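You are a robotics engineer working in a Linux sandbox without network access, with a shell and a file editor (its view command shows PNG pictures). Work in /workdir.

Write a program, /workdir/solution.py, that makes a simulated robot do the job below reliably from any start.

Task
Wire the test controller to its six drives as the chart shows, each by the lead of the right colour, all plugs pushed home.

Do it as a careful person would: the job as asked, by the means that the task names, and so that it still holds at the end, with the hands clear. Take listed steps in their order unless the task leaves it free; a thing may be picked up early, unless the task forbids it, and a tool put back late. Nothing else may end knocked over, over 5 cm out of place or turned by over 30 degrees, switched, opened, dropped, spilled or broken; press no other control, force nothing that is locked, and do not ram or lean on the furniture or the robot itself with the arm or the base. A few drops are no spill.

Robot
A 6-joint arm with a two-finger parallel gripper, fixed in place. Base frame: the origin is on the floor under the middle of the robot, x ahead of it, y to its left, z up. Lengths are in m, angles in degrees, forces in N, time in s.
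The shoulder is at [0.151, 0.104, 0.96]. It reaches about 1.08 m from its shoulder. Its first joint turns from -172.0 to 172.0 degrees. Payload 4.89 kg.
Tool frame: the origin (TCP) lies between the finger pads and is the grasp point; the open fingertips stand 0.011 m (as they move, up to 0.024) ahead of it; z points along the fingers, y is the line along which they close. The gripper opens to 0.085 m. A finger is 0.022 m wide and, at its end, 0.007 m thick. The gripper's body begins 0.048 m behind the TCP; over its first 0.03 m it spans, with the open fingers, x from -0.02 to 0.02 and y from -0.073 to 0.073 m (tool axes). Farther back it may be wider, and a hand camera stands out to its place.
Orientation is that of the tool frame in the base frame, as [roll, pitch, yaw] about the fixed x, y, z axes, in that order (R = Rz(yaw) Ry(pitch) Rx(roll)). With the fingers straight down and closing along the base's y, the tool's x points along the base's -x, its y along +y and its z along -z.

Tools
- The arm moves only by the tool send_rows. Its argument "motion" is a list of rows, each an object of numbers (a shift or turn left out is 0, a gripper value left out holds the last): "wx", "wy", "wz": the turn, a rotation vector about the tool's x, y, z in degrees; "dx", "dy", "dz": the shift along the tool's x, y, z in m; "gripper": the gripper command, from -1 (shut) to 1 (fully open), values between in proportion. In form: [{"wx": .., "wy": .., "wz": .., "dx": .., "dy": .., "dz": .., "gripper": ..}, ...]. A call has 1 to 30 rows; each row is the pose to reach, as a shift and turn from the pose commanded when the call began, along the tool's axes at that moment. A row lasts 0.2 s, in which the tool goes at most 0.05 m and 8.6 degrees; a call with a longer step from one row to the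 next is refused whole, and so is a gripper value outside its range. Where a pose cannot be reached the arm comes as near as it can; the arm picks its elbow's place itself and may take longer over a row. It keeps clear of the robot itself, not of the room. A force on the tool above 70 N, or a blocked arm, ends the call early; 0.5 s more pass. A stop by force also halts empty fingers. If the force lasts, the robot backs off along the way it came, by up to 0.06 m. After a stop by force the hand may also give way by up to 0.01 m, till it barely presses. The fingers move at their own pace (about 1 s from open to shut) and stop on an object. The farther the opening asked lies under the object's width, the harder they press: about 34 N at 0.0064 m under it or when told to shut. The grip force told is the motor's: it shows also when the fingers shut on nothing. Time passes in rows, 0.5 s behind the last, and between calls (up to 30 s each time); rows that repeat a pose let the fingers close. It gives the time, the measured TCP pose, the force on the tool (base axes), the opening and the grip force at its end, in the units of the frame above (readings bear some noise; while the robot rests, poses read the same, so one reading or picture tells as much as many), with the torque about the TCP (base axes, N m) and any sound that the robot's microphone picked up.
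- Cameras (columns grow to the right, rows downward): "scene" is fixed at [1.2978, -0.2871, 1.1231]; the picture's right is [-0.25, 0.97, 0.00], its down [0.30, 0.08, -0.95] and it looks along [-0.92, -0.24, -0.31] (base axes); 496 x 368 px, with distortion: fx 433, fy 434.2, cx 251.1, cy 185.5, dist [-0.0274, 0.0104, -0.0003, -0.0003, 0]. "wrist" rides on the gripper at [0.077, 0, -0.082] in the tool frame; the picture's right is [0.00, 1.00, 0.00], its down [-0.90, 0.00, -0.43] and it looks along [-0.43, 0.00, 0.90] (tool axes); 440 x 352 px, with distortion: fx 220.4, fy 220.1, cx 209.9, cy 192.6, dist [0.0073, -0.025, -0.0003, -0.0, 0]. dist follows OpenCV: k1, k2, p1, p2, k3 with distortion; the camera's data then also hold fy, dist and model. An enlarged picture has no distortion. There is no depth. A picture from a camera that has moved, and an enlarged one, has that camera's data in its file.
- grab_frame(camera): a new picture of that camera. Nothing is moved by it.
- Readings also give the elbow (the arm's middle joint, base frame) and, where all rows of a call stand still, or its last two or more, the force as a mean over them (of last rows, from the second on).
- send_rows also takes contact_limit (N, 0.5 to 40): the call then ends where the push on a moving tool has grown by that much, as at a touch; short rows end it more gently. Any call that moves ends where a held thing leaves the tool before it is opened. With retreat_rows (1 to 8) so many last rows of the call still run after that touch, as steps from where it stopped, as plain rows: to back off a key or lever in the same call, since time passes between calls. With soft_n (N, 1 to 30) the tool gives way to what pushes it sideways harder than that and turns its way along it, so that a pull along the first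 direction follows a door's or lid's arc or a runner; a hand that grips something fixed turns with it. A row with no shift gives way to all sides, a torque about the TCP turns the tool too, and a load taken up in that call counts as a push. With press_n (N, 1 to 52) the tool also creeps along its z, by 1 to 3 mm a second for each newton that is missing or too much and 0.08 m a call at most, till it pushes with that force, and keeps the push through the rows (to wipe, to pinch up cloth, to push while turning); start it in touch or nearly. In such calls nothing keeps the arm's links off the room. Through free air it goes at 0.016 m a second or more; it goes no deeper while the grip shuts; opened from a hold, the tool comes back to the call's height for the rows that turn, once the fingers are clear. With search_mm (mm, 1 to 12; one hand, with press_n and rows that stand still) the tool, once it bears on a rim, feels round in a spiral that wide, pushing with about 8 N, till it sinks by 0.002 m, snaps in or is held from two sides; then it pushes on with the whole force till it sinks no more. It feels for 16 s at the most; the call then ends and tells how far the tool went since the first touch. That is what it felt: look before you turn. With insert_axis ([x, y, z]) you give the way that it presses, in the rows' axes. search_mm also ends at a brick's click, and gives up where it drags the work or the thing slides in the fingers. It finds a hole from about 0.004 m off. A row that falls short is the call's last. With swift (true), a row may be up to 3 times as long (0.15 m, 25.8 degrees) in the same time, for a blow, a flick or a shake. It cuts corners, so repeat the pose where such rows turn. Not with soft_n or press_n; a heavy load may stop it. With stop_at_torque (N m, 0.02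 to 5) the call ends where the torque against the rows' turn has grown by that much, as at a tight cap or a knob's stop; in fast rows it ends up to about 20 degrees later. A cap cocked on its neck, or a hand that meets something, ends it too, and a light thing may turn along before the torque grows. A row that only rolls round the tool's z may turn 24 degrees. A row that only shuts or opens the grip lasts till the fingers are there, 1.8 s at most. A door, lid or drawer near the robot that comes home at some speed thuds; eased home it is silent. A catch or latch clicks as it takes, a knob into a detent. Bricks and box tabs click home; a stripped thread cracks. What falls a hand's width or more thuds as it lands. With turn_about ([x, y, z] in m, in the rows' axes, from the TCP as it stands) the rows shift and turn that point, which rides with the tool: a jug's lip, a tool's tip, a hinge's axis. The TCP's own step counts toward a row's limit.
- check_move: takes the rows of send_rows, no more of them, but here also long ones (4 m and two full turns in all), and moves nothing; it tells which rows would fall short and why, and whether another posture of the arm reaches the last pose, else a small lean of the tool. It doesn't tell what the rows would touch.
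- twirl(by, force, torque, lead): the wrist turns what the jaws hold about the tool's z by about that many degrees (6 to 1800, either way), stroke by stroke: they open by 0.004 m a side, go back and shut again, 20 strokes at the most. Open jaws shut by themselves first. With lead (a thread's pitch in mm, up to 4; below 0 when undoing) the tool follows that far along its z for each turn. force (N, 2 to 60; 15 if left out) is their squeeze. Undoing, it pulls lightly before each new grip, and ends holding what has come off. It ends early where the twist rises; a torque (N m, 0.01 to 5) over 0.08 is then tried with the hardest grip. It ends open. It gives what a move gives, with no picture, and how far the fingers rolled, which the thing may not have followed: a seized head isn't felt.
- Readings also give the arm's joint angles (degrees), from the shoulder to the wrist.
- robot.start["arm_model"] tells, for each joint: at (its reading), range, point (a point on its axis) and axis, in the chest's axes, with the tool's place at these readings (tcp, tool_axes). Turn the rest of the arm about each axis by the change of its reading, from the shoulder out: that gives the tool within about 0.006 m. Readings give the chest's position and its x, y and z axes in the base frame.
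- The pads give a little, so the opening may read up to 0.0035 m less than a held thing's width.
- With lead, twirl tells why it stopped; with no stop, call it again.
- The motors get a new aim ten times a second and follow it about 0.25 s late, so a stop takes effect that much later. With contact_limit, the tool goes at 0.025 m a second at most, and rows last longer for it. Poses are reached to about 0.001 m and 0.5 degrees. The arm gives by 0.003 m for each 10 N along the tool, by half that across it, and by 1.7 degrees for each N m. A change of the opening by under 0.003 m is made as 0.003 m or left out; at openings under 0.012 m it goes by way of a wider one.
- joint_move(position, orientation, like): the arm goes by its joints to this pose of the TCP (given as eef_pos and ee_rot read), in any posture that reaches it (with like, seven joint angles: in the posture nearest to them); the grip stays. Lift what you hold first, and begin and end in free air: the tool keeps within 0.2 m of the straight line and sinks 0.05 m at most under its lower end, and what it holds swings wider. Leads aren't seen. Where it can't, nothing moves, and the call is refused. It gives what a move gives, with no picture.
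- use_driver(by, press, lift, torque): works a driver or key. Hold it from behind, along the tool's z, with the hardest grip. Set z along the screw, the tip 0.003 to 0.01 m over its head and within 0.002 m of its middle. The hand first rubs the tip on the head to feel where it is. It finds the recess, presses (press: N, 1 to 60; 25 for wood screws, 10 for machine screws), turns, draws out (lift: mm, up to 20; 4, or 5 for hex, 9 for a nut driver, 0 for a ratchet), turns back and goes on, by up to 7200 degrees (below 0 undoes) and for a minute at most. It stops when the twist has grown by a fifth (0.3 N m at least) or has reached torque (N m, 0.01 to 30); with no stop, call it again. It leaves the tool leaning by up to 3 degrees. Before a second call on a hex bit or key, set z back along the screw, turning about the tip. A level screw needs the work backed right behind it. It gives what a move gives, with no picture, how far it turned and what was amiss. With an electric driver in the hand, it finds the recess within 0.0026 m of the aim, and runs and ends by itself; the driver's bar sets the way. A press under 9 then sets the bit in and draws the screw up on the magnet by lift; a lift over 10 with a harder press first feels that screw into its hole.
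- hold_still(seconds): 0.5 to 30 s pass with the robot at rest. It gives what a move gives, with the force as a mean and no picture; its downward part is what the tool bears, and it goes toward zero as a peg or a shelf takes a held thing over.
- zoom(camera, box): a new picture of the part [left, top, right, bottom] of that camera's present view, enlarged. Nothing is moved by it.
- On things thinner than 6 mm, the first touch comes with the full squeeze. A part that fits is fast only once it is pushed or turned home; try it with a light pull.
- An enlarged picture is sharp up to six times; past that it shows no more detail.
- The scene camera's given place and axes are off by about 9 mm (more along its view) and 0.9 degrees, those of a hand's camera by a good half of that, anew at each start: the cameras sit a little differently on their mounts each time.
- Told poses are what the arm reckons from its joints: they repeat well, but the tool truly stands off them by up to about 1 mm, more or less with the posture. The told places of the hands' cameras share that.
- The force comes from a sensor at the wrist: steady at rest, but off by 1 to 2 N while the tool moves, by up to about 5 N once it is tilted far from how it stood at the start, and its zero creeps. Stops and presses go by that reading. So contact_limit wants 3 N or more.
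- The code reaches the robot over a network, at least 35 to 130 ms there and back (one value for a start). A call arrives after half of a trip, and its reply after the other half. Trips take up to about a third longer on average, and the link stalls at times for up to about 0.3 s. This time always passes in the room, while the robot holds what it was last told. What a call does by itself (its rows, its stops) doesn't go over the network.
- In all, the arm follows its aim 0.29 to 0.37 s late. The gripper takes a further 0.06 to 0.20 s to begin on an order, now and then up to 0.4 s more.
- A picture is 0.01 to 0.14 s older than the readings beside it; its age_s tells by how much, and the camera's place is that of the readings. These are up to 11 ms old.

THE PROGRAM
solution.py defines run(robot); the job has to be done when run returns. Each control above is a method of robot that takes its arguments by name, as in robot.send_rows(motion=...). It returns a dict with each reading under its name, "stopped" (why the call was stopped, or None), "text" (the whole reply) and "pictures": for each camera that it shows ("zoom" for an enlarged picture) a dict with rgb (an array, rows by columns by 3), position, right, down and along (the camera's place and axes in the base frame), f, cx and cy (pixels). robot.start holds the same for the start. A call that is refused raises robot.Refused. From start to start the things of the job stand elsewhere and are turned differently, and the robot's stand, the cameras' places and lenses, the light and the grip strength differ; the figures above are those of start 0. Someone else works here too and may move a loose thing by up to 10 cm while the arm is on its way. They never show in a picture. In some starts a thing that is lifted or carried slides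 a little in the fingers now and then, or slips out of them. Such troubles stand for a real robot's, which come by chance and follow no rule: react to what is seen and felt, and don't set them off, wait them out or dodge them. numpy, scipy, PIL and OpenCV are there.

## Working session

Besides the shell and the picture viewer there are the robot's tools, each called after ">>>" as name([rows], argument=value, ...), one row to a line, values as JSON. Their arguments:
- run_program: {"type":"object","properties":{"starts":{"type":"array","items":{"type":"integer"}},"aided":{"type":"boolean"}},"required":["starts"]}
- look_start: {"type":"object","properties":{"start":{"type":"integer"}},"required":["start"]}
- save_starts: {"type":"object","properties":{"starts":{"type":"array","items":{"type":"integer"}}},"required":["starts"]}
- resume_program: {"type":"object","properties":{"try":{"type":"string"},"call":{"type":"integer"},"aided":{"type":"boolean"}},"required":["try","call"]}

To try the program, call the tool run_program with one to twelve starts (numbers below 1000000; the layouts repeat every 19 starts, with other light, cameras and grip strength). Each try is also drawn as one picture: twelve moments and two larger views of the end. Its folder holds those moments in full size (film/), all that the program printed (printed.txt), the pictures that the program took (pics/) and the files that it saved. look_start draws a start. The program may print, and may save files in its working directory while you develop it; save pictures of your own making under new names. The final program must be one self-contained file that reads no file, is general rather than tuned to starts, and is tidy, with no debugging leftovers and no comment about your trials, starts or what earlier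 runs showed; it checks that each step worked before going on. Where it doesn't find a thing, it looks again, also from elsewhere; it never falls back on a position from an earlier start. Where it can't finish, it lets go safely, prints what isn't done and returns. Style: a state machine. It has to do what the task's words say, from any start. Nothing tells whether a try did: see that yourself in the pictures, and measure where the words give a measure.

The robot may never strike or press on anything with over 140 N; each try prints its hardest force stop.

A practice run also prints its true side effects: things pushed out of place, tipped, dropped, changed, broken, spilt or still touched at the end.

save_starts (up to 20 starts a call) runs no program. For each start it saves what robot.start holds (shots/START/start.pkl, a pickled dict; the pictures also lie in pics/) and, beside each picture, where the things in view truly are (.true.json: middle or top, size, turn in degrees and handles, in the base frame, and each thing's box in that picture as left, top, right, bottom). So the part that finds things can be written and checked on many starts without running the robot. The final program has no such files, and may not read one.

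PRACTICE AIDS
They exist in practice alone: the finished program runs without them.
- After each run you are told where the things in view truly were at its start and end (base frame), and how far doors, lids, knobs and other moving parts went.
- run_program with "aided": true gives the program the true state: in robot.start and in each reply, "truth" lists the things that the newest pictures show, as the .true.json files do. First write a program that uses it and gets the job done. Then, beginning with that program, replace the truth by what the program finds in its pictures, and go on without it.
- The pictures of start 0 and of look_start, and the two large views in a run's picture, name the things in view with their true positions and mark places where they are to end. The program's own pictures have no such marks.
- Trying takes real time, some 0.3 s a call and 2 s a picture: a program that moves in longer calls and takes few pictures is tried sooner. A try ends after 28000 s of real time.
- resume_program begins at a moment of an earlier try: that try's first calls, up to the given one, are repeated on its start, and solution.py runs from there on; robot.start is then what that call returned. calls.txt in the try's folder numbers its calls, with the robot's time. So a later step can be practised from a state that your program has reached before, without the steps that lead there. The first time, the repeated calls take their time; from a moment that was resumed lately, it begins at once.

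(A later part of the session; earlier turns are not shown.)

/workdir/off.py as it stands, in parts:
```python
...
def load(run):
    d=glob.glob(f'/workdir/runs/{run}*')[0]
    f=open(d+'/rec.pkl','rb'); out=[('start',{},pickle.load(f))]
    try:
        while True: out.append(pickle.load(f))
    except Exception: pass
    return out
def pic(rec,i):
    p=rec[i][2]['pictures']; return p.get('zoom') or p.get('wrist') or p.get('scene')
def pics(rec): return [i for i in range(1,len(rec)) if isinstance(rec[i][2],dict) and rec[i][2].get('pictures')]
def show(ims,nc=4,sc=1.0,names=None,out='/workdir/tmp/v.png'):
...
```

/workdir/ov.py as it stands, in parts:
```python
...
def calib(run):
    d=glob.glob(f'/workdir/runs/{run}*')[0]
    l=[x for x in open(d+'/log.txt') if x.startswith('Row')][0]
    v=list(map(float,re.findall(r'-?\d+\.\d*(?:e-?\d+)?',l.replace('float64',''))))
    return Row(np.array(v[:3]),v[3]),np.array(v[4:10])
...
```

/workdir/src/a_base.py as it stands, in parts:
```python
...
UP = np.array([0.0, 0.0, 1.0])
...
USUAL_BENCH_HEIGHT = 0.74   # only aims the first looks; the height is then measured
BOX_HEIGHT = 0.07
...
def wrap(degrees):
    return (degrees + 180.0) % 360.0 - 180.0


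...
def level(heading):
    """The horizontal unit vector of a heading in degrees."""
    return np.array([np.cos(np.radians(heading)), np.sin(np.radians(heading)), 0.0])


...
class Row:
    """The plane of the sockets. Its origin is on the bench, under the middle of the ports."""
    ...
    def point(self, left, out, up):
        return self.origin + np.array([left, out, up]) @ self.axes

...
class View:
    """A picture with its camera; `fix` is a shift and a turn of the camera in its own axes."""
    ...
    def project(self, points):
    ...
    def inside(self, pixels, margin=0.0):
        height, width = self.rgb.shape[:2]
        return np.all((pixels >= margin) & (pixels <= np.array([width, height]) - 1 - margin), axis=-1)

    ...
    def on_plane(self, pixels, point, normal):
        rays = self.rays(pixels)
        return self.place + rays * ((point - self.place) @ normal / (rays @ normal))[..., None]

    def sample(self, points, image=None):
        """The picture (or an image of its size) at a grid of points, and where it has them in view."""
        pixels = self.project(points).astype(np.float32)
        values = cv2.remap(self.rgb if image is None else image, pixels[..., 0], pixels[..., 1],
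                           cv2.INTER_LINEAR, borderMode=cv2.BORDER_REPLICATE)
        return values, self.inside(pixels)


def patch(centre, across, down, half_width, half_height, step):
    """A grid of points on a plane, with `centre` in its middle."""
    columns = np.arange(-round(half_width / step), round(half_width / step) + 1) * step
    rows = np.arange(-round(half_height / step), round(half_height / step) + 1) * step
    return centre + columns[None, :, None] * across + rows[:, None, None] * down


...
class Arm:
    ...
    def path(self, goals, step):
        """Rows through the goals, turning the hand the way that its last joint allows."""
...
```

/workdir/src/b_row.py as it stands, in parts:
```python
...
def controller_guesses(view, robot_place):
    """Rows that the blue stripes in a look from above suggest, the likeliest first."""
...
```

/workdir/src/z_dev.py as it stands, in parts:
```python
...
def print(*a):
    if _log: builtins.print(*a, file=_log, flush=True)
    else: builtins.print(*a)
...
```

```bash
cd /workdir; sed -n 1,380p src/f_job.py
```

```text
# --------------------------------------------------------------------------------------- job

CARRY_HEIGHT = 0.095        # of a held plug over the bench
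STANDOFF = 0.017            # of its tip from the socket while it is lined up
PIN_LENGTH = PLUG_TIP - PLUG_SHOULDER
HANG_HEIGHT = 0.35          # a lead that is held by one plug hangs down this far,
HANG_BACK = 0.09            # and its other plug hangs this far behind the held one
MOST_PICKS = 45
MOST_FREEINGS = 10
MOST_TROUBLES = 40


class Job:
    """A state machine: each state is a method that does one step, checks it and returns the next state."""

    def __init__(self, robot):
        self.robot = robot
        self.arm = Arm(robot)
        self.row = self.bench = None
        self.sightings, self.drives, self.sockets = [], [], []
        self.overview = self.edges = self.spots = self.top_view = None
        self.loose, self.doubtful = [], []
        self.colour = self.spotted = self.plug = self.grasp = None
        self.source = self.socket = self.landing = self.hole = None
        self.held = self.as_taken = None
        self.snagged = self.putting_down = False
        self.aim_offset, self.pad_middle = np.zeros(3), 0.0
        self.starts = self.picks = self.pushes = self.troubles = 0
        self.failures, self.pinched_places, self.trail = [], [], []
        self.caught = set()
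        self.freeings, self.rested = Counter(), {colour: [] for colour in COLOURS}

    def run(self, state):
        while state is not None:
            print("state", state.__name__)  # DEV
            try:
                state = state()
            except (Trouble, self.robot.Refused) as trouble:
                print(f"{state.__name__}: {trouble}")
                self.troubles += 1
                state = self.recover if self.troubles < MOST_TROUBLES else self.finish

    # Helpers

    @property
    def seated(self):
        return [socket.seated_plug(self.row) for socket in self.sockets if socket.filled and socket is not self.source]

    @property
    def anchor(self):
        """Where the cord of the lead in hand leaves its seated plug, if it has one."""
        return next((plug.along(PLUG_REAR) for plug in self.seated if plug.colour == self.colour), None)

    @property
    def unfinished(self):
        return [colour for colour in COLOURS if self.open_ends(colour) and self.freeings[colour] < MOST_FREEINGS]

    def mates(self, colour, plug):
        """The loose plugs of a lead, other than the one that lies nearest to `plug`."""
        plugs = [other for other in self.loose if other.colour == colour]
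        if plug is not None:
            plugs = sorted(plugs, key=lambda other: np.linalg.norm(other.centre - plug.centre))[1:]
        return plugs

    def ends(self, colour):
        return [socket for socket in self.sockets if socket.colour == colour]

    def open_ends(self, colour):
        return [socket for socket in self.ends(colour) if not socket.filled]

    def failed_entries(self, plug):
        """Where the fingers came down in the failed tries at a plug that lies at this place."""
        return [entry for place, entry in self.failures if np.linalg.norm(place - plug.centre) < 0.012]

    def lookout(self, azimuth):
        """A pose high above everything that looks down and away from the robot."""
        place = self.arm.pivots[0] + 0.5 * level(azimuth)
        return np.r_[place[:2], USUAL_BENCH_HEIGHT + 0.48], hand_axes(azimuth)

    def swing_to(self, azimuth):
        now = self.arm.azimuth(self.arm.place)
        angles = np.linspace(now, azimuth, int(abs(azimuth - now) / 30) + 2)[1:]
        self.arm.move(*(self.lookout(angle) for angle in angles if self.arm.reaches(*self.lookout(angle))),
                      opening=FULL_OPENING)

    def face_row(self, left, spin, pitch, distance, height):
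        """Put the camera at a distance from a point of the row, facing it; nearer the middle if the reach needs it."""
        heading = self.row.heading + spin
        for share in (1.0, 0.9, 0.8, 0.65, 0.5):
            camera = self.row.point(share * left, 0, height) - distance * level(heading)
            place, axes = self.arm.camera_pose(camera, hand_axes(heading, pitch))
            axes = self.arm.lean_to_reach(place, axes)
            if self.arm.reaches(place, axes):
                break
        self.arm.move((place, axes))

    def map_bench(self, views, least):
        """Map the bench and list its loose plugs; tells whether each unfinished lead shows one."""
        row = self.row
        grid = patch(row.point(0, 0.2, PLUG_RADIUS), row.left, row.inward, 0.52, 0.2, 0.001)
        self.overview = BenchMap(views, grid, 0.001, row, self.seated, self.bench)
        self.edges = self.overview.edge_distance()
        self.loose = [plug for colour in self.unfinished
                      for plug in self.overview.plugs(colour, least)[:len(self.open_ends(colour))]]
        for plug in self.loose: print("  loose", plug.colour, row.local(plug.centre), round(wrap(heading_of(plug.axis) - row.heading)), round(plug.score, 2))  # DEV
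        return {plug.colour for plug in self.loose} == set(self.unfinished)

    def held_plug(self):
        centre, axis = self.held
        return Plug(self.colour, self.arm.place + self.arm.axes @ centre, self.arm.axes @ axis)

    def grips_plug(self):
        return 0.0125 < self.arm.gap < 0.0178

    def carry_through(self, *goals, step):
        self.arm.move(*goals, step=step)
        if not self.grips_plug():
            raise Trouble("the plug has slipped")

    def draw_through(self, *goals):
        """Carry the plug slowly where its cord may catch; tells whether it got through."""
        arm = self.arm
        poses = [(arm.place, arm.axes), *arm.path(goals, 0.02)]
        stopped = arm.follow(poses[1:], contact_limit=7)
        passed = int(np.argmin([np.linalg.norm(place - arm.place) for place, _ in poses]))
        self.trail = poses[:max(passed, 1)]
        if not self.grips_plug():
            raise Trouble("the plug has slipped")
        if not stopped and np.linalg.norm(poses[-1][0] - arm.place) > 0.02:
            raise Trouble("a move fell short")
        return not stopped

    def raised(self, height):
        """The hand's pose with the held plug straight up at a height over the bench."""
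        place = self.arm.place + (height - self.row.local(self.held_plug().centre)[2]) * UP
        return place, self.arm.lean_to_reach(place, self.arm.axes)

    def rolled_pose(self, centre, roll):
        """The pose that holds the plug level at `centre`, facing the row, with the hand rolled round it."""
        held_centre, held_axis = self.held
        side = unit(np.cross(held_axis, [0, 0, 1.0]))
        axes = hand_axes(self.row.heading, 0, roll) @ np.array([-held_axis, side, np.cross(-held_axis, side)])
        return centre - axes @ held_centre, axes

    def pose_for_plug(self, centre, also_ahead=0.0):
        """Such a pose, rolled no more than the reach needs."""
        for roll in sorted(range(-44, 45, 4), key=abs):
            place, axes = self.rolled_pose(centre, roll)
            if all(self.arm.reaches(place + ahead * self.row.inward, axes) for ahead in {0.0, also_ahead}):
                return place, axes
        raise Trouble("a pose of the plug is out of reach")

    def note_hold(self, plug):
        """Work out how the plug sits in the fingers from how it lay; tells whether a picture bears that out."""
        arm = self.arm
        height = self.row.local(plug.centre)[2] - PLUG_RADIUS
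        if abs(height) < 0.0013 and abs(plug.axis[2]) < 0.06:
            plug = Plug(plug.colour, plug.centre - height * UP, level(heading_of(plug.axis)))
        centre = (plug.centre - arm.place) @ arm.axes
        self.held = np.array([centre[0], self.pad_middle, centre[2]]), unit(plug.axis @ arm.axes * [1, 0, 1])
        self.as_taken = None
        return self.measure_held() is not None

    def measure_held(self):
        """Follow any slide of the plug since it was taken; returns the picture, or None if it doesn't show how it sits."""
        arm = self.arm
        view = arm.look(self.held_plug().along(0.012), 3.1)
        seen = fit_held_plug(view, self.held_plug(), arm.axes)
        now = np.array([seen.centre - arm.place, seen.axis]) @ arm.axes
        across_sight = np.cross(unit(seen.centre - view.place) @ arm.axes, [0, 1.0, 0])

        def differs(change, slack):
            shifts = change[0] + np.array([[PLUG_REAR], [PLUG_TIP]]) * change[1]
            return np.abs(shifts @ across_sight).max() > slack or np.abs(shifts[:, ::2]).max() > 3 * slack

        surprise = differs(now - self.held, 0.0025)
        if seen.score < (0.72 if surprise else 0.5):
            print("  unclear hold", round(seen.score, 2), surprise)  # DEV
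            return None
        if self.as_taken is None:
            self.as_taken = now if surprise else np.array(self.held), now
        pose, measure = self.as_taken
        centre, axis = pose + (now - measure) * differs(now - measure, 0.0009)
        before = self.held  # DEV
        if seen.score > 0.8:
            self.pad_middle = now[0, 1]
        self.held = np.array([centre[0], self.pad_middle, centre[2]]), unit(axis * [1, 0, 1])
        print("  held", self.held, round(seen.score, 2), "was", before, "seen", now[0], now[1])  # DEV
        if differs(now - measure, 0.0009): print("  slid", np.round(1000 * (now - measure)[0], 1), round(np.degrees((now - measure)[1, 2])))  # DEV
        return view

    def depth(self):
        """How far the held plug's tip is inside the plane of the sockets."""
        return -self.row.local(self.held_plug().along(PLUG_TIP))[1]

    def draw_back(self):
        """Draw the held plug straight back from the row, to where it is lined up."""
        self.carry_through((self.arm.place - (self.depth() + STANDOFF) * self.row.inward, self.arm.axes), step=0.004)

    # States that find out what is to be done

    def find_controller(self):
        arm = self.arm
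        self.starts += 1
        hint = busy_point(View(self.robot.start["pictures"]["scene"]))
        first = arm.azimuth(arm.place if hint is None else hint) + (0, 12, -12)[self.starts - 1]
        for swing in (0, -25, 25, -55, 55, -90, 90, -125, 125):
            if abs(first + swing) > 150 or not arm.reaches(*self.lookout(first + swing)):
                continue
            self.swing_to(first + swing)
            for row in controller_guesses(arm.look(), arm.pivots[0])[:2]:
                self.row = row
                self.face_row(0, 0, 15, 0.19, 0.24)
                view = arm.look()
                pixels = find_ports(view, row)
                if pixels is not None:
                    self.sightings = [(view, np.arange(6), pixels)]
                    self.row, _, error = fit_row(self.sightings, row)
                    if error < 0.5:
                        return self.calibrate
        raise Trouble("the controller isn't found")

    def calibrate(self):
        """Look at the ports from several sides; that fixes both the row and how the camera sits on the hand."""
        for look in ((0, 35, 35, 0.2, 0.15), (0, -35, 35, 0.2, 0.15), (0, 0, 0, 0.14, 0.21)):
            self.face_row(*look)
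            view = self.arm.look()
            found = [find_socket(view, self.row.point(left, 0, PORT_HEIGHT), self.row, 0.013) for left in PORT_OFFSETS]
            ports = [index for index, place in enumerate(found) if place is not None]
            if len(ports) < 3:
                raise Trouble("the ports aren't seen")
            self.sightings.append((view, np.array(ports), view.project([found[index] for index in ports])))
            self.row, self.arm.fix, error = fit_row(self.sightings, self.row)
        print(self.row, self.arm.fix, error)  # DEV
        if error > 0.4:
            raise Trouble("the looks at the ports don't agree")
        self.bench = bench_colour(view.rgb, np.median(view.rgb, axis=(0, 1)))
        self.spots = spots_on_bench(self.arm, self.row)
        return self.read_drives

    def read_drives(self):
        self.drives = []
        for side in (1, -1):
            for left, distance, height in ((0.285, 0.17, 0.2), (0.24, 0.22, 0.2), (0.31, 0.22, 0.16)):
                self.face_row(side * left, 0, 15, distance, height)
                found = find_drives(self.arm.look(self.row.point(side * 0.285, 0, 0.04), 1.5), self.row, side)
                print("  drives", [round(float(self.row.local(place)[0]), 4) for place, _ in found])  # DEV
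                if len(found) == 3:
                    break
            else:
                raise Trouble("the drives aren't found")
            self.drives += found
        return self.read_wiring

    def read_wiring(self):
        """Read the chart behind the controller; its lines give each socket the colour of its lead."""
        row = self.row
        for left, pitch, distance, height, zoom in ((0, 39, 0.15, 0.42, 1.5), (-0.06, 36, 0.12, 0.44, 1.6),
                                                    (0.06, 36, 0.12, 0.44, 1.6), (0, 44, 0.22, 0.46, 1.3)):
            self.face_row(left, 0, pitch, distance, height)
            chart = read_chart(self.arm.look(row.point(0, -0.22, 0.1), zoom))
            matches = None if chart is None else match_names(chart[1], [name for _, name in self.drives])
            print("  chart", chart and chart[0], matches)  # DEV
            if matches is not None:
                for letter, offset, colour, index in zip("ABCDEF", PORT_OFFSETS, chart[0], matches):
                    self.sockets += [Socket(f"port {letter}", row.point(offset, 0, PORT_HEIGHT), colour),
                                     Socket(f"the drive for port {letter}", self.drives[index][0], colour)]
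                return self.survey
        raise Trouble("the chart can't be read")

    # States that watch the bench and choose

    def survey(self):
        """Look at the whole bench: where the loose plugs lie, and whether the sockets are as they were left."""
        arm, row = self.arm, self.row
        self.colour = self.spotted = self.plug = self.grasp = self.source = self.socket = self.landing = None
        self.face_row(0, 0, -7, 0.19, 0.52)
        if not self.map_bench([arm.look(row.point(left, 0.165, 0), 1.8) for left in (0.215, -0.215)], 0.6):
            views = []
            for left in (0.215, -0.215):
                self.face_row(left, 0, -10, 0.22, 0.42)
                views.append(arm.look(row.point(left, 0.18, 0), 1.3))
            self.map_bench(views, 0.45)
        if not self.unfinished:
            self.doubtful = self.sockets
        else:
            self.doubtful = [socket for socket in self.sockets
                             if (self.overview.shows(socket.seated_plug(row)) > 0.35) != socket.filled]
        return self.check_sockets if self.doubtful else self.choose

    def check_sockets(self):
        """Look closely at sockets; a plug that stands out from the line of the others is seen to."""
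        arm, row = self.arm, self.row
        changed, looked_from = False, None
        for socket in sorted(self.doubtful, key=lambda socket: socket.place @ row.left):
            home, left = socket.seated_plug(row), row.local(socket.place)[0]
            for aside, distance in ((0.045, 0.08), (-0.03, 0.12)):
                if looked_from is None or abs(left - looked_from) > 0.05 or aside < 0:
                    looked_from = left + aside
                    self.face_row(looked_from, 0, 0, distance, 0.25)
                plug = fit_seated_plug(arm.look(home.centre, 3), self.bench, home)
                if plug is not None:
                    socket.stands_out = (home.centre - plug.centre) @ row.inward
                    break
            changed |= socket.filled != (plug is not None)
            socket.filled = plug is not None
        filled = [socket for socket in self.doubtful if socket.filled]
        lefts = np.array([row.local(socket.place)[0] for socket in filled])
        offsets = np.array([socket.stands_out for socket in filled])
        if len(filled) > 8:
            offsets -= theilslopes(offsets, lefts)[0] * lefts
            offsets -= min(np.median(offsets), 0.001)
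        for socket, offset in zip(filled, offsets):
            socket.seen_home = offset < (0.0009 if len(filled) > 8 else 0.003)
        for socket in filled:
            if not socket.seen_home and socket.redone < (3 if socket.stands_out > 0.002 else 1):
                socket.redone += 1
                print("  chose", socket.colour, "standing out at", socket.name, np.round(1000 * offsets, 1))  # DEV
                self.colour, self.source, self.socket = socket.colour, socket, socket
                self.plug = Plug(socket.colour, socket.seated_plug(row).along(-socket.stands_out), row.inward)
                return self.inspect
        if changed:
            self.map_bench(self.overview.views, 0.6)
        return self.choose

    def choose(self):
        """Finish a begun lead if that can be done; else free a lead whose plugs can't be taken, or begin one."""
        unfinished = self.unfinished
        if not unfinished and self.doubtful is not self.sockets:
            return self.survey
        if not unfinished or self.picks >= MOST_PICKS:
            return self.finish
        self.picks += 1
        options = self.ways_to_take([colour for colour in COLOURS if not self.open_ends(colour)])
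        begun = [colour for colour in options if len(self.open_ends(colour)) == 1]
        stuck = [colour for colour in unfinished if colour not in options and (self.freeings[colour] < 3 or not options)]
        if begun:
            self.colour = min(begun, key=lambda colour: options[colour][0][0])
            self.plug, self.socket = options[self.colour][0][1], self.open_ends(self.colour)[0]
        elif stuck:
            self.colour = min(stuck, key=self.freeings.__getitem__)
            return self.free_lead
        else:
            self.begin_lead(options)
        print("  chose", self.colour, self.row.local(self.plug.centre), "->", self.socket.name.replace("the drive for port ", "dr.").replace("port ", "") if self.socket else "aside", "" if self.landing is None else self.row.local(self.landing))  # DEV
        return self.inspect

    def on_bench(self):
        """The loose plugs that don't hang over the bench's rim."""
        return [plug for plug in self.loose if self.overview.at([plug.centre], self.edges)[0] > 0.003]

    def ways_to_take(self, finished):
        """For each colour, the plugs that can be taken with the cost of that, the easiest first."""
        options = {}
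        for plug in self.on_bench():
            freeings, failed = self.freeings[plug.colour], self.failed_entries(plug)
            others = [other for other in self.loose if other is not plug]
            trapped = len(self.open_ends(plug.colour)) == 1 and self.overview.passes_under(plug, finished, others)
            if trapped: print("  trapped", plug.colour)  # DEV
            if trapped and freeings < 3 or plug.colour in self.caught or len(failed) >= 2 + freeings // 2:
                continue
            grasp = plan_grasp(self.arm, plug, self.overview, others, self.row, self.seated, failed)
            if grasp is not None:
                shut_in = any(under_drape(plug, self.ends(colour), self.row) for colour in finished)
                options.setdefault(plug.colour, []).append((min(grasp.cost, 4) + 0.8 * shut_in + len(failed), plug))
        return {colour: sorted(plugs, key=lambda option: option[0]) for colour, plugs in options.items()}

    def plan_lay_out(self, colour, options):
        """The best way to begin a lead: its cost, the plug to take, its socket, and where the other plug is to lie.

        A cord that is laid out against its own curl tends to spring back into a loop.
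        """
        room = self.overview.room(colour, self.loose)
        landings = list(plan_landings(self.arm, self.ends(colour), self.spots, self.overview, room, self.edges, self.row))
        ways = []
        for grasp_cost, plug in options:
            curl = self.overview.curl(plug)
            for cost, socket, spot in landings:
```

```bash
cd /workdir; sed -n 380,730p src/f_job.py; cat src/z_dev.py; cat ov.py; cat final.sh
```

```text
            for cost, socket, spot in landings:
                against = max(-curl * np.sign((spot - socket.place) @ self.row.left), 0)
                ways.append((0.5 * grasp_cost + 0.3 * cost + 0.7 * against, plug, socket, spot))
        return min(ways, key=lambda way: way[0])

    def resting_place(self, plug, as_it_lay, wanted_out):
        return plan_resting_place(plug, wanted_out, self.anchor, self.mates(plug.colour, as_it_lay),
                                  self.rested[plug.colour], self.spots, self.overview,
                                  self.overview.room(plug.colour, self.loose), self.edges, self.row)

    def begin_lead(self, options):
        """Choose the next lead, or first a plug of another one that its cord would cover.

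        A lead that hangs over the bench's rim by one plug goes before all others.
        """
        row = self.row
        leads = {colour: self.ends(colour) for colour in COLOURS}
        free = {colour: [plug for cost, plug in plugs if cost < plugs[0][0] + 0.7] for colour, plugs in options.items()}
        crossings = self.overview.crossings(self.loose)
        costs = order_costs(free, leads, crossings, row)
        plans = {colour: self.plan_lay_out(colour, plugs) for colour, plugs in options.items()}
        print("  order", {c[:2]: (round(float(costs[c]), 2), round(float(options[c][0][0]), 2), round(float(plans[c][0]), 2)) for c in free}, crossings)  # DEV
        dangling = [colour for colour, plugs in free.items() if self.overview.dangles(plugs[0], self.loose, self.edges)]
        if dangling: print("  dangling", dangling)  # DEV
        first = min(dangling or free, key=lambda colour: costs[colour] + plans[colour][0])
        for colour, plugs in free.items():
            covered = colour != first and all(under_drape(plug, leads[first], row) for plug in plugs)
            if covered and not dangling and len(self.rested[colour]) < 2:
                self.colour = colour
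                self.plug = min(plugs, key=lambda plug: self.resting_place(plug, plug, SET_ASIDE_OUT)[0]
                                - 15 * row.local(plug.centre)[1])
                return
        self.colour = first
        _, self.plug, self.socket, self.landing = plans[first]
        print("  curl", round(self.overview.curl(self.plug), 2))  # DEV
        self.snagged = any((first, colour) in crossings for colour in COLOURS if not self.open_ends(colour))

    def free_lead(self):
        """A lead that is plugged in at one end is pulled and laid out anew; any other is drawn free by its cord."""
        colour = self.colour
        self.freeings[colour] += 1
        self.caught.discard(colour)
        if self.anchor is None or self.freeings[colour] % 3 == 0:
            self.plug = next((plug for plug in self.on_bench() if plug.colour == colour), None)
            print("  chose", self.colour, self.plug and self.row.local(self.plug.centre), "-> drag")  # DEV
            return self.drag_cord
        source = next(socket for socket in self.ends(colour) if socket.filled)
        _, self.plug, self.socket, self.landing = self.plan_lay_out(colour, [(0, source.seated_plug(self.row))])
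        self.source, self.snagged = source, True
        print("  chose", self.colour, "anew from", source.name, "to", self.socket.name, self.row.local(self.landing), self.overview.curl(self.plug))  # DEV
        return self.inspect

    # States that take and move a lead

    def drag_cord(self):
        """Pinch a cord where it lies free, and draw its plug out to a free place."""
        arm, row, overview = self.arm, self.row, self.overview
        points, tails = cord_to_plug(overview, self.colour, self.plug, self.anchor, self.loose, row)
        mates, self.plug = self.mates(self.colour, self.plug), None
        plan = plan_cord_grasp(arm, self.colour, points, tails, overview, self.edges, row, self.seated,
                               self.pinched_places)
        if plan is None:
            raise Trouble(f"the {self.colour} lead can't be taken anywhere")
        index, axes = plan
        self.pinched_places.append(points[index])
        end = points[-1] + tails[-1] * unit(points[-1] - points[-3])
        goal = plan_drag(points[index], tails[index], end, self.anchor, mates, self.spots, overview,
                         overview.room(self.colour, self.loose), self.edges, row)
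        print("  drag", row.local(points[index]), round(tails[index], 3), "end", row.local(end), "to", row.local(goal))  # DEV
        down = axes[:, 2]
        place = grasp_place(overview.slide_along_sight(points[index], CORD_RADIUS), axes, 0.02, row)
        hover = place - (0.12 if arm.reaches(place - 0.12 * down, axes) else 0.06) * down
        arm.move((hover, axes), opening=0.02)
        arm.move((place - 0.02 * down, axes), step=0.02)
        arm.feel(place + 0.004 * down, 4, step=0.002)
        arm.follow([(arm.place - 0.001 * down, axes)])
        arm.grip(0)
        print("  gap", arm.gap)  # DEV
        if not 0.0008 < arm.gap < 0.006:
            raise Trouble("the fingers don't hold the cord alone")
        goal = np.r_[goal[:2], arm.place[2] + 0.03]
        pinched = arm.place
        if arm.feel(pinched + 0.03 * UP, 5) or arm.feel(goal, 5, axes=arm.lean_to_reach(goal, axes)):
            arm.move((arm.place + 0.3 * (pinched - arm.place), arm.axes), step=0.01)
        return self.let_go

    def inspect(self):
        """Look at the chosen plug from right above, and plan the grasp."""
        arm, row = self.arm, self.row
        plug = self.spotted = self.plug
        axes, _ = grasp_axes(arm, plug, row, self.seated)
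        if axes is None:
            raise Trouble("the plug is out of reach")
        place, _ = arm.camera_pose(plug.centre - 0.195 * axes[:, 2], axes)
        for _ in range(4):
            if not arm.reaches(place, axes):
                place = place + 0.02 * axes[:, 0]
        arm.move((place, arm.lean_to_reach(place, axes)), opening=0.027)
        self.top_view = arm.look(plug.centre, 2.4)
        grid = patch(plug.centre, row.left, row.inward, 0.09, 0.09, 0.001)
        bench_map = BenchMap([self.top_view], grid, 0.001, row, self.seated, self.bench)
        nearby = [other for colour in COLOURS for other in bench_map.plugs(colour, 0.5 if colour == plug.colour else 0.6)]
        alike = [other for other in nearby if other.colour == plug.colour]
        if not alike:
            raise Trouble("the plug is no longer there")
        found = min(alike, key=lambda other: np.linalg.norm(other.centre - plug.centre))
        self.plug = fit_lying_plug(self.top_view, found if self.source is None else plug)
        if plug.colour == "white" and self.source is None:
            self.plug = right_way_round(self.top_view, self.bench, self.plug)
        if self.plug.score < 0.25:
            raise Trouble("the plug doesn't lie flat and free")
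        others = [other for other in nearby if other is not found]
        self.grasp = plan_grasp(arm, self.plug, bench_map, others, row, self.seated, self.failed_entries(plug))
        print("  plug", row.local(self.plug.centre), self.plug.axis, round(self.plug.score, 2), round(found.score, 2))  # DEV
        if self.grasp is None:
            raise Trouble("there is no way to take the plug")
        print("  grasp", {k: np.round(v, 3) for k, v in vars(self.grasp).items() if k != "axes"}, self.grasp.axes[:, 2])  # DEV
        return self.take_plug

    def take_plug(self):
        arm, row, grasp = self.arm, self.row, self.grasp
        axes, down = grasp.axes, grasp.axes[:, 2]
        hover = grasp_place(self.plug.along(np.clip(grasp.entry, -0.03, 0.01)), axes, grasp.opening, row) - 0.05 * down
        above = hover - 0.035 * down if arm.reaches(hover - 0.035 * down, axes) else hover
        arm.move((above, axes), (hover, axes), opening=grasp.opening)
        view = arm.look(self.plug.along(0.005), 3)
        plug = fit_plug([self.top_view, view], self.plug, axes, np.array([0.003, 0.003, 0.004, 0.01, 0.15, 0.1]))
        check = fit_plug([view], plug, axes, np.full(6, 0.001), (0.001, 0.0006))
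        print("  plug", row.local(plug.centre), plug.axis, round(plug.score, 2), round(check.score, 2))  # DEV
        if check.score < 0.3:
            raise Trouble("the plug has moved")
        self.plug = plug
        entry, hold = (grasp_place(plug.along(along) - self.pad_middle * axes[:, 1], axes, grasp.opening, row)
                       for along in (grasp.entry, grasp.hold))
        arm.move((entry - 0.02 * down, axes), step=0.015)
        if abs(grasp.entry - grasp.hold) > 0.001 and not arm.feel(entry - 0.004 * down, 5, axes=axes):
            arm.feel(hold - 0.004 * down, 6, axes=axes)
        if arm.feel(hold + 0.001 * down, 4, step=0.0025, axes=axes):
            print("  touch", round((arm.place - hold) @ down, 4))  # DEV
            if np.linalg.norm(hold - arm.place) > 0.005:
                raise Trouble("the fingers land on something")
            arm.follow([(arm.place - 0.001 * down, axes)])
        arm.grip(0)
        if not self.grips_plug():
            raise Trouble("the fingers don't hold the plug alone")
        sits_well = self.note_hold(plug)
        self.pushes = 0
        if self.source is not None:
            return self.push_again if self.landing is None and self.source.redone == 1 else self.unplug
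        if grasp.back_out:
            self.carry_through((arm.place - grasp.back_out * level(heading_of(plug.axis)) + 0.004 * UP, axes), step=0.01)
        if not sits_well:
            self.failures.append((self.spotted.centre, grasp.entry))
            self.rested[self.colour].append(plug.centre)
        if self.socket is None or not sits_well:
            return self.set_aside
        return self.carry if self.landing is None else self.lay_out

    def set_aside(self):
        """Lay the held plug down: well out from the row if it is in the way or its lead is anchored, else nearby."""
        row, plug = self.row, self.held_plug()
        wanted_out = SET_ASIDE_OUT if self.socket is None or self.anchor is not None else row.local(plug.centre)[1]
        _, spot = self.resting_place(plug, self.plug, wanted_out)
        self.rested[self.colour].append(spot)
        print("  aside", row.local(spot))  # DEV
        height = max(row.local(plug.centre)[2], 0.03)
        self.draw_through(self.raised(height), self.pose_for_plug(spot + (height - PLUG_RADIUS) * UP))
        self.set_down()
        return self.let_go

    def set_down(self):
        height = self.row.local(self.held_plug().centre)[2] - PLUG_RADIUS
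        if height > 0.015 and self.arm.feel(self.arm.place - (height - 0.012) * UP, 4):
            return
        self.arm.feel(self.raised(PLUG_RADIUS + 0.002)[0], 4, step=0.002)

    def lay_out(self):
        """Lift the lead clear of the others, and lay it down so that its other plug lands on a free spot."""
        arm, row = self.arm, self.row
        above = self.socket.place - (PLUG_TIP + STANDOFF + 0.015) * row.inward + (CARRY_HEIGHT - PORT_HEIGHT) * UP
        start = self.landing + 0.03 * unit((self.landing - above) * [1, 1, 0]) + HANG_BACK * row.inward
        lifted = row.point(row.local(self.held_plug().centre)[0], 0.12 if self.source is None else 0.22, HANG_HEIGHT + 0.06)
        lift = self.raised(0.1), self.pose_for_plug(lifted)
        if not self.snagged:
            self.carry_through(*lift, step=0.025)
        elif not self.draw_through(*lift):
            return self.put_back
        self.carry_through(self.pose_for_plug(np.r_[start[:2], lifted[2]]), step=0.03)
        arc = [np.r_[(start + np.sin(angle) * (above - start))[:2], above[2] + np.cos(angle) * (HANG_HEIGHT - CARRY_HEIGHT)]
               for angle in np.radians(np.arange(0, 91, 15))]
        self.carry_through(*map(self.pose_for_plug, arc), step=0.025)
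        return self.lower

    def carry(self):
        """Bring a lead's second plug over its socket, never farther from the first than it lay."""
        row = self.row
        away = (self.held_plug().along(PLUG_REAR) - self.anchor) * [1, 1, 0]
        place, axes = self.raised(CARRY_HEIGHT)
        place = place - unit(away) * np.clip(np.linalg.norm(away) - 0.27, 0, 0.04)
        above = self.socket.place - (PLUG_TIP + STANDOFF + 0.04) * row.inward + (CARRY_HEIGHT - PORT_HEIGHT) * UP
        return self.lower if self.draw_through((place, axes), self.pose_for_plug(above)) else self.put_back

    def put_back(self):
        """The cord has caught: take the plug back the way it came. The lead is then to be drawn free."""
        print("  caught")  # DEV
        self.caught.add(self.colour)
        self.carry_through(*((place + 0.002 * UP, axes) for place, axes in reversed(self.trail)), step=0.02)
        return self.let_go

    def lower(self):
        ready = self.socket.place - (PLUG_TIP + STANDOFF) * self.row.inward
        above = ready + (CARRY_HEIGHT - PORT_HEIGHT) * UP
        self.carry_through(self.pose_for_plug(above), self.pose_for_plug(ready, 0.035), step=0.015)
        return self.line_up

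    # States that plug in

    def line_up(self):
        """Measure the plug in the fingers and the socket in one picture, and bring the two in line."""
        row, socket = self.row, self.socket
        for _ in range(4):
            view = self.measure_held()
            if view is None or hand_clearance(*self.rolled_pose(socket.seated_plug(row).centre, 0), self.arm.gap, row, []) < 0.0015:
                raise Trouble("the plug sits badly in the fingers")
            hole = find_socket(view, socket.place, row, 0.004)
            print("  hole", None if hole is None else row.axes @ (hole - socket.place))  # DEV
            self.hole = socket.place + (0 if hole is None else (hole - socket.place) @ row.left) * row.left
            plug = self.held_plug()
            miss = np.linalg.norm(self.hole - STANDOFF * row.inward - plug.along(PLUG_TIP))
            if miss < 0.003 and plug.axis @ row.inward > np.cos(np.radians(4)):
                return self.enter
            self.carry_through(self.pose_for_plug(self.hole - (PLUG_TIP + STANDOFF) * row.inward, 0.035), step=0.01)
        raise Trouble("the plug can't be lined up")

    def enter(self):
        """Slide the pin into the socket; if it meets the rim, feel round for the hole."""
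        arm, row = self.arm, self.row
        place, axes = self.pose_for_plug(self.hole + self.aim_offset - (PLUG_TIP + 0.004) * row.inward, 0.02)
        self.carry_through((place, axes), step=0.007)
        print("  miss", row.axes @ (self.hole - self.held_plug().along(PLUG_TIP)))  # DEV
        arm.sounds.clear()
        arm.feel(place + (PIN_LENGTH + 0.014) * row.inward, 12, step=0.002, axes=axes)
        print("  depth", round(self.depth(), 4))  # DEV
        if self.depth() < 0.004 and self.grips_plug():
            arm.rows([{}] * 3, press_n=20, search_mm=4, insert_axis=list(map(float, row.inward @ arm.axes)))
            print("  searched, depth", round(self.depth(), 4))  # DEV
        return self.push_home

    def push_home(self):
        arm, row = self.arm, self.row
        for limit in (18, 28):
            if not self.grips_plug():
                raise Trouble("the plug has slipped")
            arm.feel(arm.place + 0.02 * row.inward, limit, step=0.002)
            print("  depth", round(self.depth(), 4))  # DEV
            if arm.heard("snap"):
                break
        else:
            return self.back_out
        off_line = (self.held_plug().centre - self.hole) @ np.array([row.left, UP]).T
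        self.aim_offset += 0.3 * (np.clip(off_line, -0.0015, 0.0015) @ np.array([row.left, UP]) - self.aim_offset)
        self.socket.filled = True
        return self.let_go

    def push_again(self):
        self.arm.feel(self.arm.place + 0.02 * self.row.inward, 20, step=0.002)
        return self.let_go

    def unplug(self):
        self.source.filled = False
        self.draw_back()
        return self.line_up if self.landing is None else self.lay_out

    def back_out(self):
        """Draw a plug that isn't home out of its socket, to line it up anew."""
        self.draw_back()
        self.pushes += 1
        if self.pushes >= 3:
            raise Trouble("the plug doesn't go home")
        print("  backed out")  # DEV
        return self.line_up

    # States that let go

    def let_go(self):
        """Open the hand and lift it; if a cord has hooked on a finger, give way to it and open wider."""
        arm = self.arm
        arm.grip(max(0.026, arm.gap + 0.005))
        self.held, self.putting_down = None, False
        for _ in range(4):
            start = arm.place
            rise = min(self.row.origin[2] + 0.13 - start[2], 0.07)
            place = start - rise * arm.axes[:, 2]
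            if rise < 0.005 or not arm.feel(place, 6, step=0.01, axes=arm.lean_to_reach(place, arm.axes)):
                break
            print("  hooked", arm.force)  # DEV
            pull = np.clip(arm.force[:2], -4, 4) / 4
            arm.feel(np.r_[start[:2] + 0.015 * pull, (start[2] + arm.place[2]) / 2], 10, step=0.01)
            arm.grip(0.042)
        return self.survey

    def recover(self):
        """Get back to an empty hand over the bench; a plug that is still held is laid down first."""
        arm, row = self.arm, self.row
        if not self.sockets:
            return self.find_controller if self.starts < 3 else self.finish
        if self.held is None or not self.grips_plug():
            if self.held is None and self.spotted is not None:
                self.failures.append((self.spotted.centre, 0.0 if self.grasp is None else self.grasp.entry))
                self.spotted = None
            return self.let_go
        if self.putting_down:
            self.set_down()
            return self.let_go
        self.putting_down = True
        left, _, height = row.local(self.held_plug().centre)
        if height > 0.15:
            self.carry_through(self.pose_for_plug(row.point(left - np.copysign(0.2, left), 0.12, 0.08)), step=0.02)
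        elif self.depth() > -0.03 and abs(height - PORT_HEIGHT) < 0.015:
            self.carry_through((arm.place - (self.depth() + 0.035) * row.inward, arm.axes), step=0.008)
        return self.set_aside

    def finish(self):
        """Leave the hand open and clear of the work, and tell what isn't done."""
        arm = self.arm
        try:
            arm.grip(max(0.026, arm.gap))
            if self.row is not None and self.row.local(arm.place)[2] < 0.25:
                place = np.r_[arm.place[:2], self.row.origin[2] + 0.25]
                arm.move((place, arm.lean_to_reach(place, arm.axes)))
        except (Trouble, self.robot.Refused) as trouble:
            print(f"finish: {trouble}")
        if not self.sockets:
            print("Not done: the controller, its drives or the chart couldn't be made out.")
        for socket in self.sockets:
            if not socket.filled:
                print(f"Not done: the {socket.colour} lead isn't plugged into {socket.name}.")
            elif not socket.seen_home:
                print(f"Not sure: the {socket.colour} plug in {socket.name} wasn't seen to be home.")
        print("filled", sum(s.filled for s in self.sockets), "home", sum(s.seen_home for s in self.sockets), "picks", self.picks, "troubles", self.troubles, "t", arm.reply["t"])  # DEV


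def run(robot):
    job = Job(robot)
    job.run(job.find_controller)


# dev harness
import pickle, time, traceback, builtins
_log = open('log.txt', 'w') if __name__ != 'offline' else None
def print(*a):
    if _log: builtins.print(*a, file=_log, flush=True)
    else: builtins.print(*a)
np.set_printoptions(precision=4, suppress=True, linewidth=200)
class _Rec:
    def __init__(s, robot):
        s._r = robot; s.start = robot.start; s.Refused = robot.Refused; s._n = 0
        s._f = open('rec.pkl', 'wb'); pickle.dump(dict(robot.start), s._f)
    def __getattr__(s, name):
        fn = getattr(s._r, name)
        def call(**kw):
            s._n += 1
            try:
                r = fn(**kw)
            except s.Refused as e:
                print('   #%d %s REFUSED %s' % (s._n, name, e)); pickle.dump((name, kw, str(e)), s._f); raise
            pickle.dump((name, kw, dict(r)), s._f); s._f.flush()
            if 'eef_pos' in r:
                extra = [l for l in r['text'].split('\n') if l.startswith(('heard', 'the tool went'))]
                print('   #%d t=%.1f %s n=%d %s p=%s r=%s F=%s gap=%s %s %s' % (s._n, r['t'], name[:4], len(kw.get('motion', [])), {k: v for k, v in kw.items() if k not in ('motion', 'insert_axis')} or '', r['eef_pos'], r['ee_rot'], r.get('mean force', r['ft_force']), r['finger_gap'], (r['stopped'] or '')[:70], extra or ''))
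            else:
                print('   #%d %s' % (s._n, name))
            return r
        return call
_run = run
def run(robot):
    t0 = time.time()
    try:
        _run(_Rec(robot))
    except Exception:
        print(traceback.format_exc()); builtins.print(traceback.format_exc()[-600:])
    _log.close()
    builtins.print('real', int(time.time() - t0), 's;', open('log.txt').read().strip().split('\n')[-1][:300])
"""ov.py run [first last]: ortho views of every survey"""
from off import *
import re
def calib(run):
    d=glob.glob(f'/workdir/runs/{run}*')[0]
    l=[x for x in open(d+'/log.txt') if x.startswith('Row')][0]
    v=list(map(float,re.findall(r'-?\d+\.\d*(?:e-?\d+)?',l.replace('float64',''))))
    return Row(np.array(v[:3]),v[3]),np.array(v[4:10])
def surveys(run):
    d=glob.glob(f'/workdir/runs/{run}*')[0]; out=[]; on=False
    for l in open(d+'/log.txt'):
        if l.startswith('state'):
            on=l.split()[1]=='survey'
            if on: out.append([])
        m=re.match(r'   #(\d+) (zoom|grab)',l)
        if on and m: out[-1].append(int(m.group(1)))
    return [o for o in out if o]
def ortho(r,ids,row,fix,h=0.008,step=0.001):
    grid = patch(row.point(0, 0.14, h), -row.left, -row.inward, 0.47, 0.17, step)
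    best=np.full(grid.shape[:2],-1e9); rgb=np.zeros(grid.shape,np.uint8)
    for i in ids:
        v=View(pic(r,i),fix); px=v.project(grid)
        m=np.minimum(px,np.array(v.rgb.shape[1::-1])-1-px).min(-1); u=m>best; best=np.maximum(m,best)
        rgb[u]=v.sample(grid)[0][u]
    return rgb
if __name__=='__main__':
    run=sys.argv[1]; r=load(run); row,fix=calib(run); S=surveys(run)
    sel=eval(sys.argv[2]) if len(sys.argv)>2 else range(len(S))
    S=[S[i] for i in sel]
    show([ortho(r,s[:2],row,fix) for s in S],3 if len(S)>4 else 2,0.55 if len(S)>4 else 0.85,[s[1] for s in S])
cd /workdir; cat src/[a-s]_*.py | grep -v '# DEV$' > solution.py; python3 -m py_compile solution.py && wc -l solution.py; awk 'length>120{print FILENAME": "FNR": "length}' solution.py
```

```bash
cd /workdir; ls; ls runs; cat off.py; grep -n "" runs/020_start501*/log.txt | sed -n 1,45p | cut -c1-200
```

```text
__pycache__
bak
build.sh
ds.py
ed.py
exp1.py
final.sh
hd.py
hue.py
ins.py
land.py
lg.py
lib0.py
mkres.py
mm.py
mont.py
off.py
ov.py
pics
runs
sa.py
seg.sh
shots
solution.py
src
start0
t1.py
t10.py
t11.py
t12.py
t13.py
t14.py
t15.py
t16.py
t17.py
t18.py
t19.py
t2.py
t20.py
t21.py
t3.py
t4.py
t5.py
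t6.py
t7.py
t8.py
t9.py
tmp
uh.py
002_start1
003_start0
004_start0
005_start0
006_start0
007_start101
007_start102
007_start103
007_start104
007_start105
007_start106
007_start107
007_start108
008_start22
008_start26
008_start27
008_start32
008_start33
008_start35
009_start0
009_start3
010_start0
011_start0
011_start13
011_start3
011_start7
012_start3
013_start7
014_start7
015_start200
015_start201
015_start202
015_start203
015_start204
015_start205
015_start206
015_start207
016_start202
016_start207
016_start7
017_start207
018_start305
018_start308
018_start309
018_start310
018_start312
018_start314
018_start316
018_start321
019_start399
019_start401
019_start402
019_start403
019_start408
019_start410
019_start412
019_start416
020_start496
020_start501
020_start502
020_start505
020_start506
020_start508
020_start509
020_start510
020_start511
020_start512
import pickle, glob, os, sys

SRC=sorted(f for f in glob.glob('/workdir/src/[a-s]_*.py'))
for _f in SRC: exec(compile(open(_f).read(),_f,'exec'))
np.set_printoptions(precision=4,suppress=True,linewidth=200)
def load(run):
    d=glob.glob(f'/workdir/runs/{run}*')[0]
    f=open(d+'/rec.pkl','rb'); out=[('start',{},pickle.load(f))]
    try:
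        while True: out.append(pickle.load(f))
    except Exception: pass
    return out
def pic(rec,i):
    p=rec[i][2]['pictures']; return p.get('zoom') or p.get('wrist') or p.get('scene')
def pics(rec): return [i for i in range(1,len(rec)) if isinstance(rec[i][2],dict) and rec[i][2].get('pictures')]
def show(ims,nc=4,sc=1.0,names=None,out='/workdir/tmp/v.png'):
    H=int(ims[0].shape[0]*sc); W=int(ims[0].shape[1]*sc); o=[]
    for k,i in enumerate(ims):
        if i.ndim==2: i=np.dstack([i]*3)
        i=cv2.resize(np.ascontiguousarray(np.clip(i,0,255).astype(np.uint8)[:,:,::-1]),(W,H),interpolation=cv2.INTER_CUBIC if sc>=1 else cv2.INTER_AREA)
        if names: cv2.putText(i,str(names[k]),(4,14),0,0.5,(0,0,255),1)
        o.append(i)
    while len(o)%nc: o.append(np.zeros_like(o[0]))
    cv2.imwrite(out,np.vstack([np.hstack(o[i:i+nc]) for i in range(0,len(o),nc)]))
import json
def truth(layout):
    th={}
    for c in ['scene','wrist']:
        for t in json.load(open(f'/workdir/shots/{layout%19}/pics/000_{c}.true.json'))['things']:
            if 'plug' in t['name']: th[tuple(t['centre'])]=t
    return list(th.values())
def draw(view,plug,im=None,sc=1,col=(0,255,255)):
    if im is None: im=cv2.resize(view.rgb,None,fx=sc,fy=sc,interpolation=cv2.INTER_CUBIC)
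    P,N=plug_outline(plug.centre,plug.axis,view.place)
    for u in (view.project(P)+0.5)*sc-0.5: cv2.circle(im,(int(round(u[0])),int(round(u[1]))),1,col,-1)
    return im
1:state find_controller
2:   #1 t=3.1 send n=12  p=[0.4992, 0.2393, 1.2195] r=[-180.0, 0.0, -151.3] F=[-0.2, 0.3, 0.4] gap=0.0851  
3:   #2 grab_frame
4:   #3 t=5.4 send n=7  p=[0.5585, 0.0333, 1.2208] r=[179.8, 0.0, -176.3] F=[-0.2, 0.5, 0.6] gap=0.0851  
5:   #4 grab_frame
6:   #5 t=8.8 send n=13  p=[0.3568, 0.4036, 1.2189] r=[180.0, -0.2, -126.5] F=[0.2, -0.2, 0.5] gap=0.0851  
7:   #6 grab_frame
8:   #7 t=11.4 send n=9  p=[0.4501, 0.3555, 0.9216] r=[-179.7, 15.2, -170.5] F=[0.9, -0.2, 0.8] gap=0.0851  
9:   #8 grab_frame
10:   #9 t=16.5 send n=21  p=[0.5082, -0.2223, 1.2182] r=[179.5, -0.1, 153.7] F=[0.1, 0.7, 0.5] gap=0.0851  
11:   #10 grab_frame
12:   #11 t=22.3 send n=25  p=[0.115, 0.4975, 1.2181] r=[179.8, -0.1, -96.3] F=[-0.3, -0.3, 0.0] gap=0.0851  
13:   #12 grab_frame
14:   #13 t=29.2 send n=30  p=[0.4289, -0.3163, 1.2241] r=[-179.9, 0.2, 139.3] F=[0.4, 0.4, 0.5] gap=0.0851  
15:   #14 t=31.1 send n=6  p=[0.3008, -0.4387, 1.2199] r=[179.9, 0.3, 118.9] F=[0.0, 0.1, 0.2] gap=0.0851  
16:   #15 grab_frame
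17:   #16 t=34.2 send n=11  p=[0.5048, -0.3026, 0.921] r=[179.6, 15.0, -179.2] F=[0.7, 0.0, 0.6] gap=0.0851  
18:   #17 grab_frame
19:   #18 t=41.0 send n=30  p=[0.1768, 0.4753, 1.2186] r=[-179.9, -0.4, -103.7] F=[0.0, -0.2, 0.2] gap=0.0851  
20:   #19 t=43.9 send n=11  p=[-0.1799, 0.438, 1.2216] r=[180.0, 0.0, -61.4] F=[-0.3, 0.6, -0.2] gap=0.0851  
21:   #20 grab_frame
22:   #21 t=48.0 send n=16  p=[-0.6806, 0.5137, 0.9213] r=[-179.5, 14.9, 0.6] F=[-0.9, -0.4, 1.3] gap=0.0851  
23:   #22 grab_frame
24:find_controller: the controller isn't found
25:state recover
26:state find_controller
27:   #23 t=54.8 send n=30  p=[0.3474, 0.3936, 1.2203] r=[179.9, -0.3, -126.4] F=[-0.1, 0.0, 0.3] gap=0.0851  
28:   #24 t=56.4 send n=4  p=[0.4392, 0.3261, 1.2207] r=[-179.8, 0.2, -139.3] F=[0.1, -0.3, 0.4] gap=0.0851  
29:   #25 grab_frame
30:   #26 t=58.6 send n=7  p=[0.5418, 0.1357, 1.2202] r=[179.9, 0.2, -164.3] F=[-0.7, -0.1, 0.6] gap=0.0851  
31:   #27 grab_frame
32:   #28 t=62.0 send n=13  p=[0.2657, 0.456, 1.2193] r=[179.9, -0.2, -114.3] F=[0.2, 0.2, -0.1] gap=0.0851  
33:   #29 grab_frame
34:   #30 t=65.1 send n=11  p=[0.4347, 0.5081, 0.9217] r=[-179.8, 15.2, -178.9] F=[1.3, 0.2, 1.0] gap=0.0851  
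35:   #31 grab_frame
36:state calibrate
37:   #32 t=67.3 send n=7  p=[0.4472, 0.4812, 0.8698] r=[-179.8, 35.1, -145.1] F=[2.5, 0.7, 1.1] gap=0.0851  
38:   #33 grab_frame
39:   #34 t=70.8 send n=13  p=[0.4457, 0.5811, 0.868] r=[179.9, 35.0, 144.7] F=[0.7, 0.1, 1.6] gap=0.0851  
40:   #35 grab_frame
41:   #36 t=73.5 send n=9  p=[0.4556, 0.5308, 0.8691] r=[-180.0, -0.2, 179.6] F=[0.4, -0.1, 0.1] gap=0.0851  
42:   #37 grab_frame
43:Row(origin=array([0.52  , 0.5294, 0.7405]), heading=np.float64(-0.06089725500266402)) [-0.0053 -0.0023  0.0021 -0.0005  0.0137  0.0058] 0.1063288223124251
44:state read_drives
45:   #38 t=77.4 send n=9  p=[0.4455, 0.8149, 0.8808] r=[-179.9, 15.1, 180.0] F=[0.6, 0.0, 0.4] gap=0.0851  
```

```bash
cd /workdir; cat > cg_data.py <<'EOF'
from ov import *
out=[]
for d in sorted(glob.glob('runs/*')):
    run=os.path.basename(d)
    if not os.path.exists(d+'/log.txt') or not os.path.exists(d+'/rec.pkl'): continue
    try: row,fix=calib(run)
    except Exception as e: continue
    txt=open(d+'/log.txt').read()
    if not txt.startswith('state find_controller'): continue
    r=load(run)
    for i in pics(r)[:20]:
        p=pic(r,i)
        if r[i][0]=='grab_frame' and p['position'][2]>1.25 and i<int(re.findall(r'#(\d+)',txt.split('state calibrate')[0])[-1]):
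            out.append((run,i,p,(row.origin,row.heading)))
pickle.dump(out,open('tmp/cg.pkl','wb')); print(len(out))
EOF
python3 cg_data.py
cat > cg.py <<'EOF'
from ov import *
D=pickle.load(open('tmp/cg.pkl','rb'))
gain=float(sys.argv[1]) if len(sys.argv)>1 else 1
bad=0;miss=0;n=0
for run,i,p,(o,h) in D:
    p=dict(p); p['rgb']=np.uint8(np.clip(p['rgb']*gain,0,255)); v=View(p); row=Row(o,h)
    ends=v.project(np.array([row.point(l,-0.07,0.07) for l in (-0.14,0.14)]))
    vis=v.inside(ends,2).all()
    g=controller_guesses(v,np.array([0.151,0.104,0.96]))
    ok=[np.linalg.norm((x.origin-o)[:2])<0.06 and abs(wrap(x.heading-h))<10 for x in g]
    n+=vis
    if (vis and not (ok and ok[0])) or not all(ok[:2]): print(run,i,'vis',vis,ok)
    miss+= vis and not any(ok[:2]); bad+= (len(ok)>0 and not ok[0])
print(n,'miss',miss,'false first',bad)
EOF
python3 cg.py 1; python3 cg.py 1.3 | tail -8
```

```text
53
015_start204 2 vis True []
018_start310 2 vis True []
018_start314 2 vis True [np.False_, True, np.False_]
019_start399 2 vis True [True, np.False_]
019_start401 2 vis True []
019_start402 2 vis True [True, np.False_]
019_start412 2 vis True [np.False_, True, True]
020_start496 2 vis True []
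020_start501 2 vis True []
020_start501 6 vis True [np.False_]
020_start501 15 vis False [np.False_]
020_start501 20 vis False [np.False_]
020_start501 25 vis True []
020_start501 27 vis True []
020_start508 2 vis True [np.False_]
48 miss 9 false first 6
020_start501 20 vis False [np.False_]
020_start501 25 vis True []
020_start501 27 vis True []
020_start501 29 vis True [np.False_]
020_start502 2 vis True []
020_start508 2 vis True [np.False_]
020_start512 2 vis True [True, np.False_]
48 miss 24 false first 13
```

```bash
cd /workdir; cat > cg2.py <<'EOF'
from ov import *
D=pickle.load(open('tmp/cg.pkl','rb'))
sel=[('015_start204',2),('018_start310',2),('019_start401',2),('020_start496',2),('020_start501',2),('020_start501',6),('020_start508',2),('020_start501',20)]
ims=[]
for run,i,p,(o,h) in D:
    if (run,i) not in sel: continue
    v=View(p); step, top = 0.003, USUAL_BENCH_HEIGHT + BOX_HEIGHT
    middle = v.on_plane(v.centre, UP * top, UP)
    grid = patch(middle, level(0), level(90), 0.6, 0.6, step)
    rgb, seen = v.sample(grid)
    f = rgb.astype(np.float32) + 10
    b = np.log(f[..., 2] / f[..., 0]) * (f[..., 2] > 90) * seen
    ims+= [rgb*seen[...,None], b*400+60]
show(ims,4,0.95)
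EOF
python3 cg2.py
```

```text
(no output)
```

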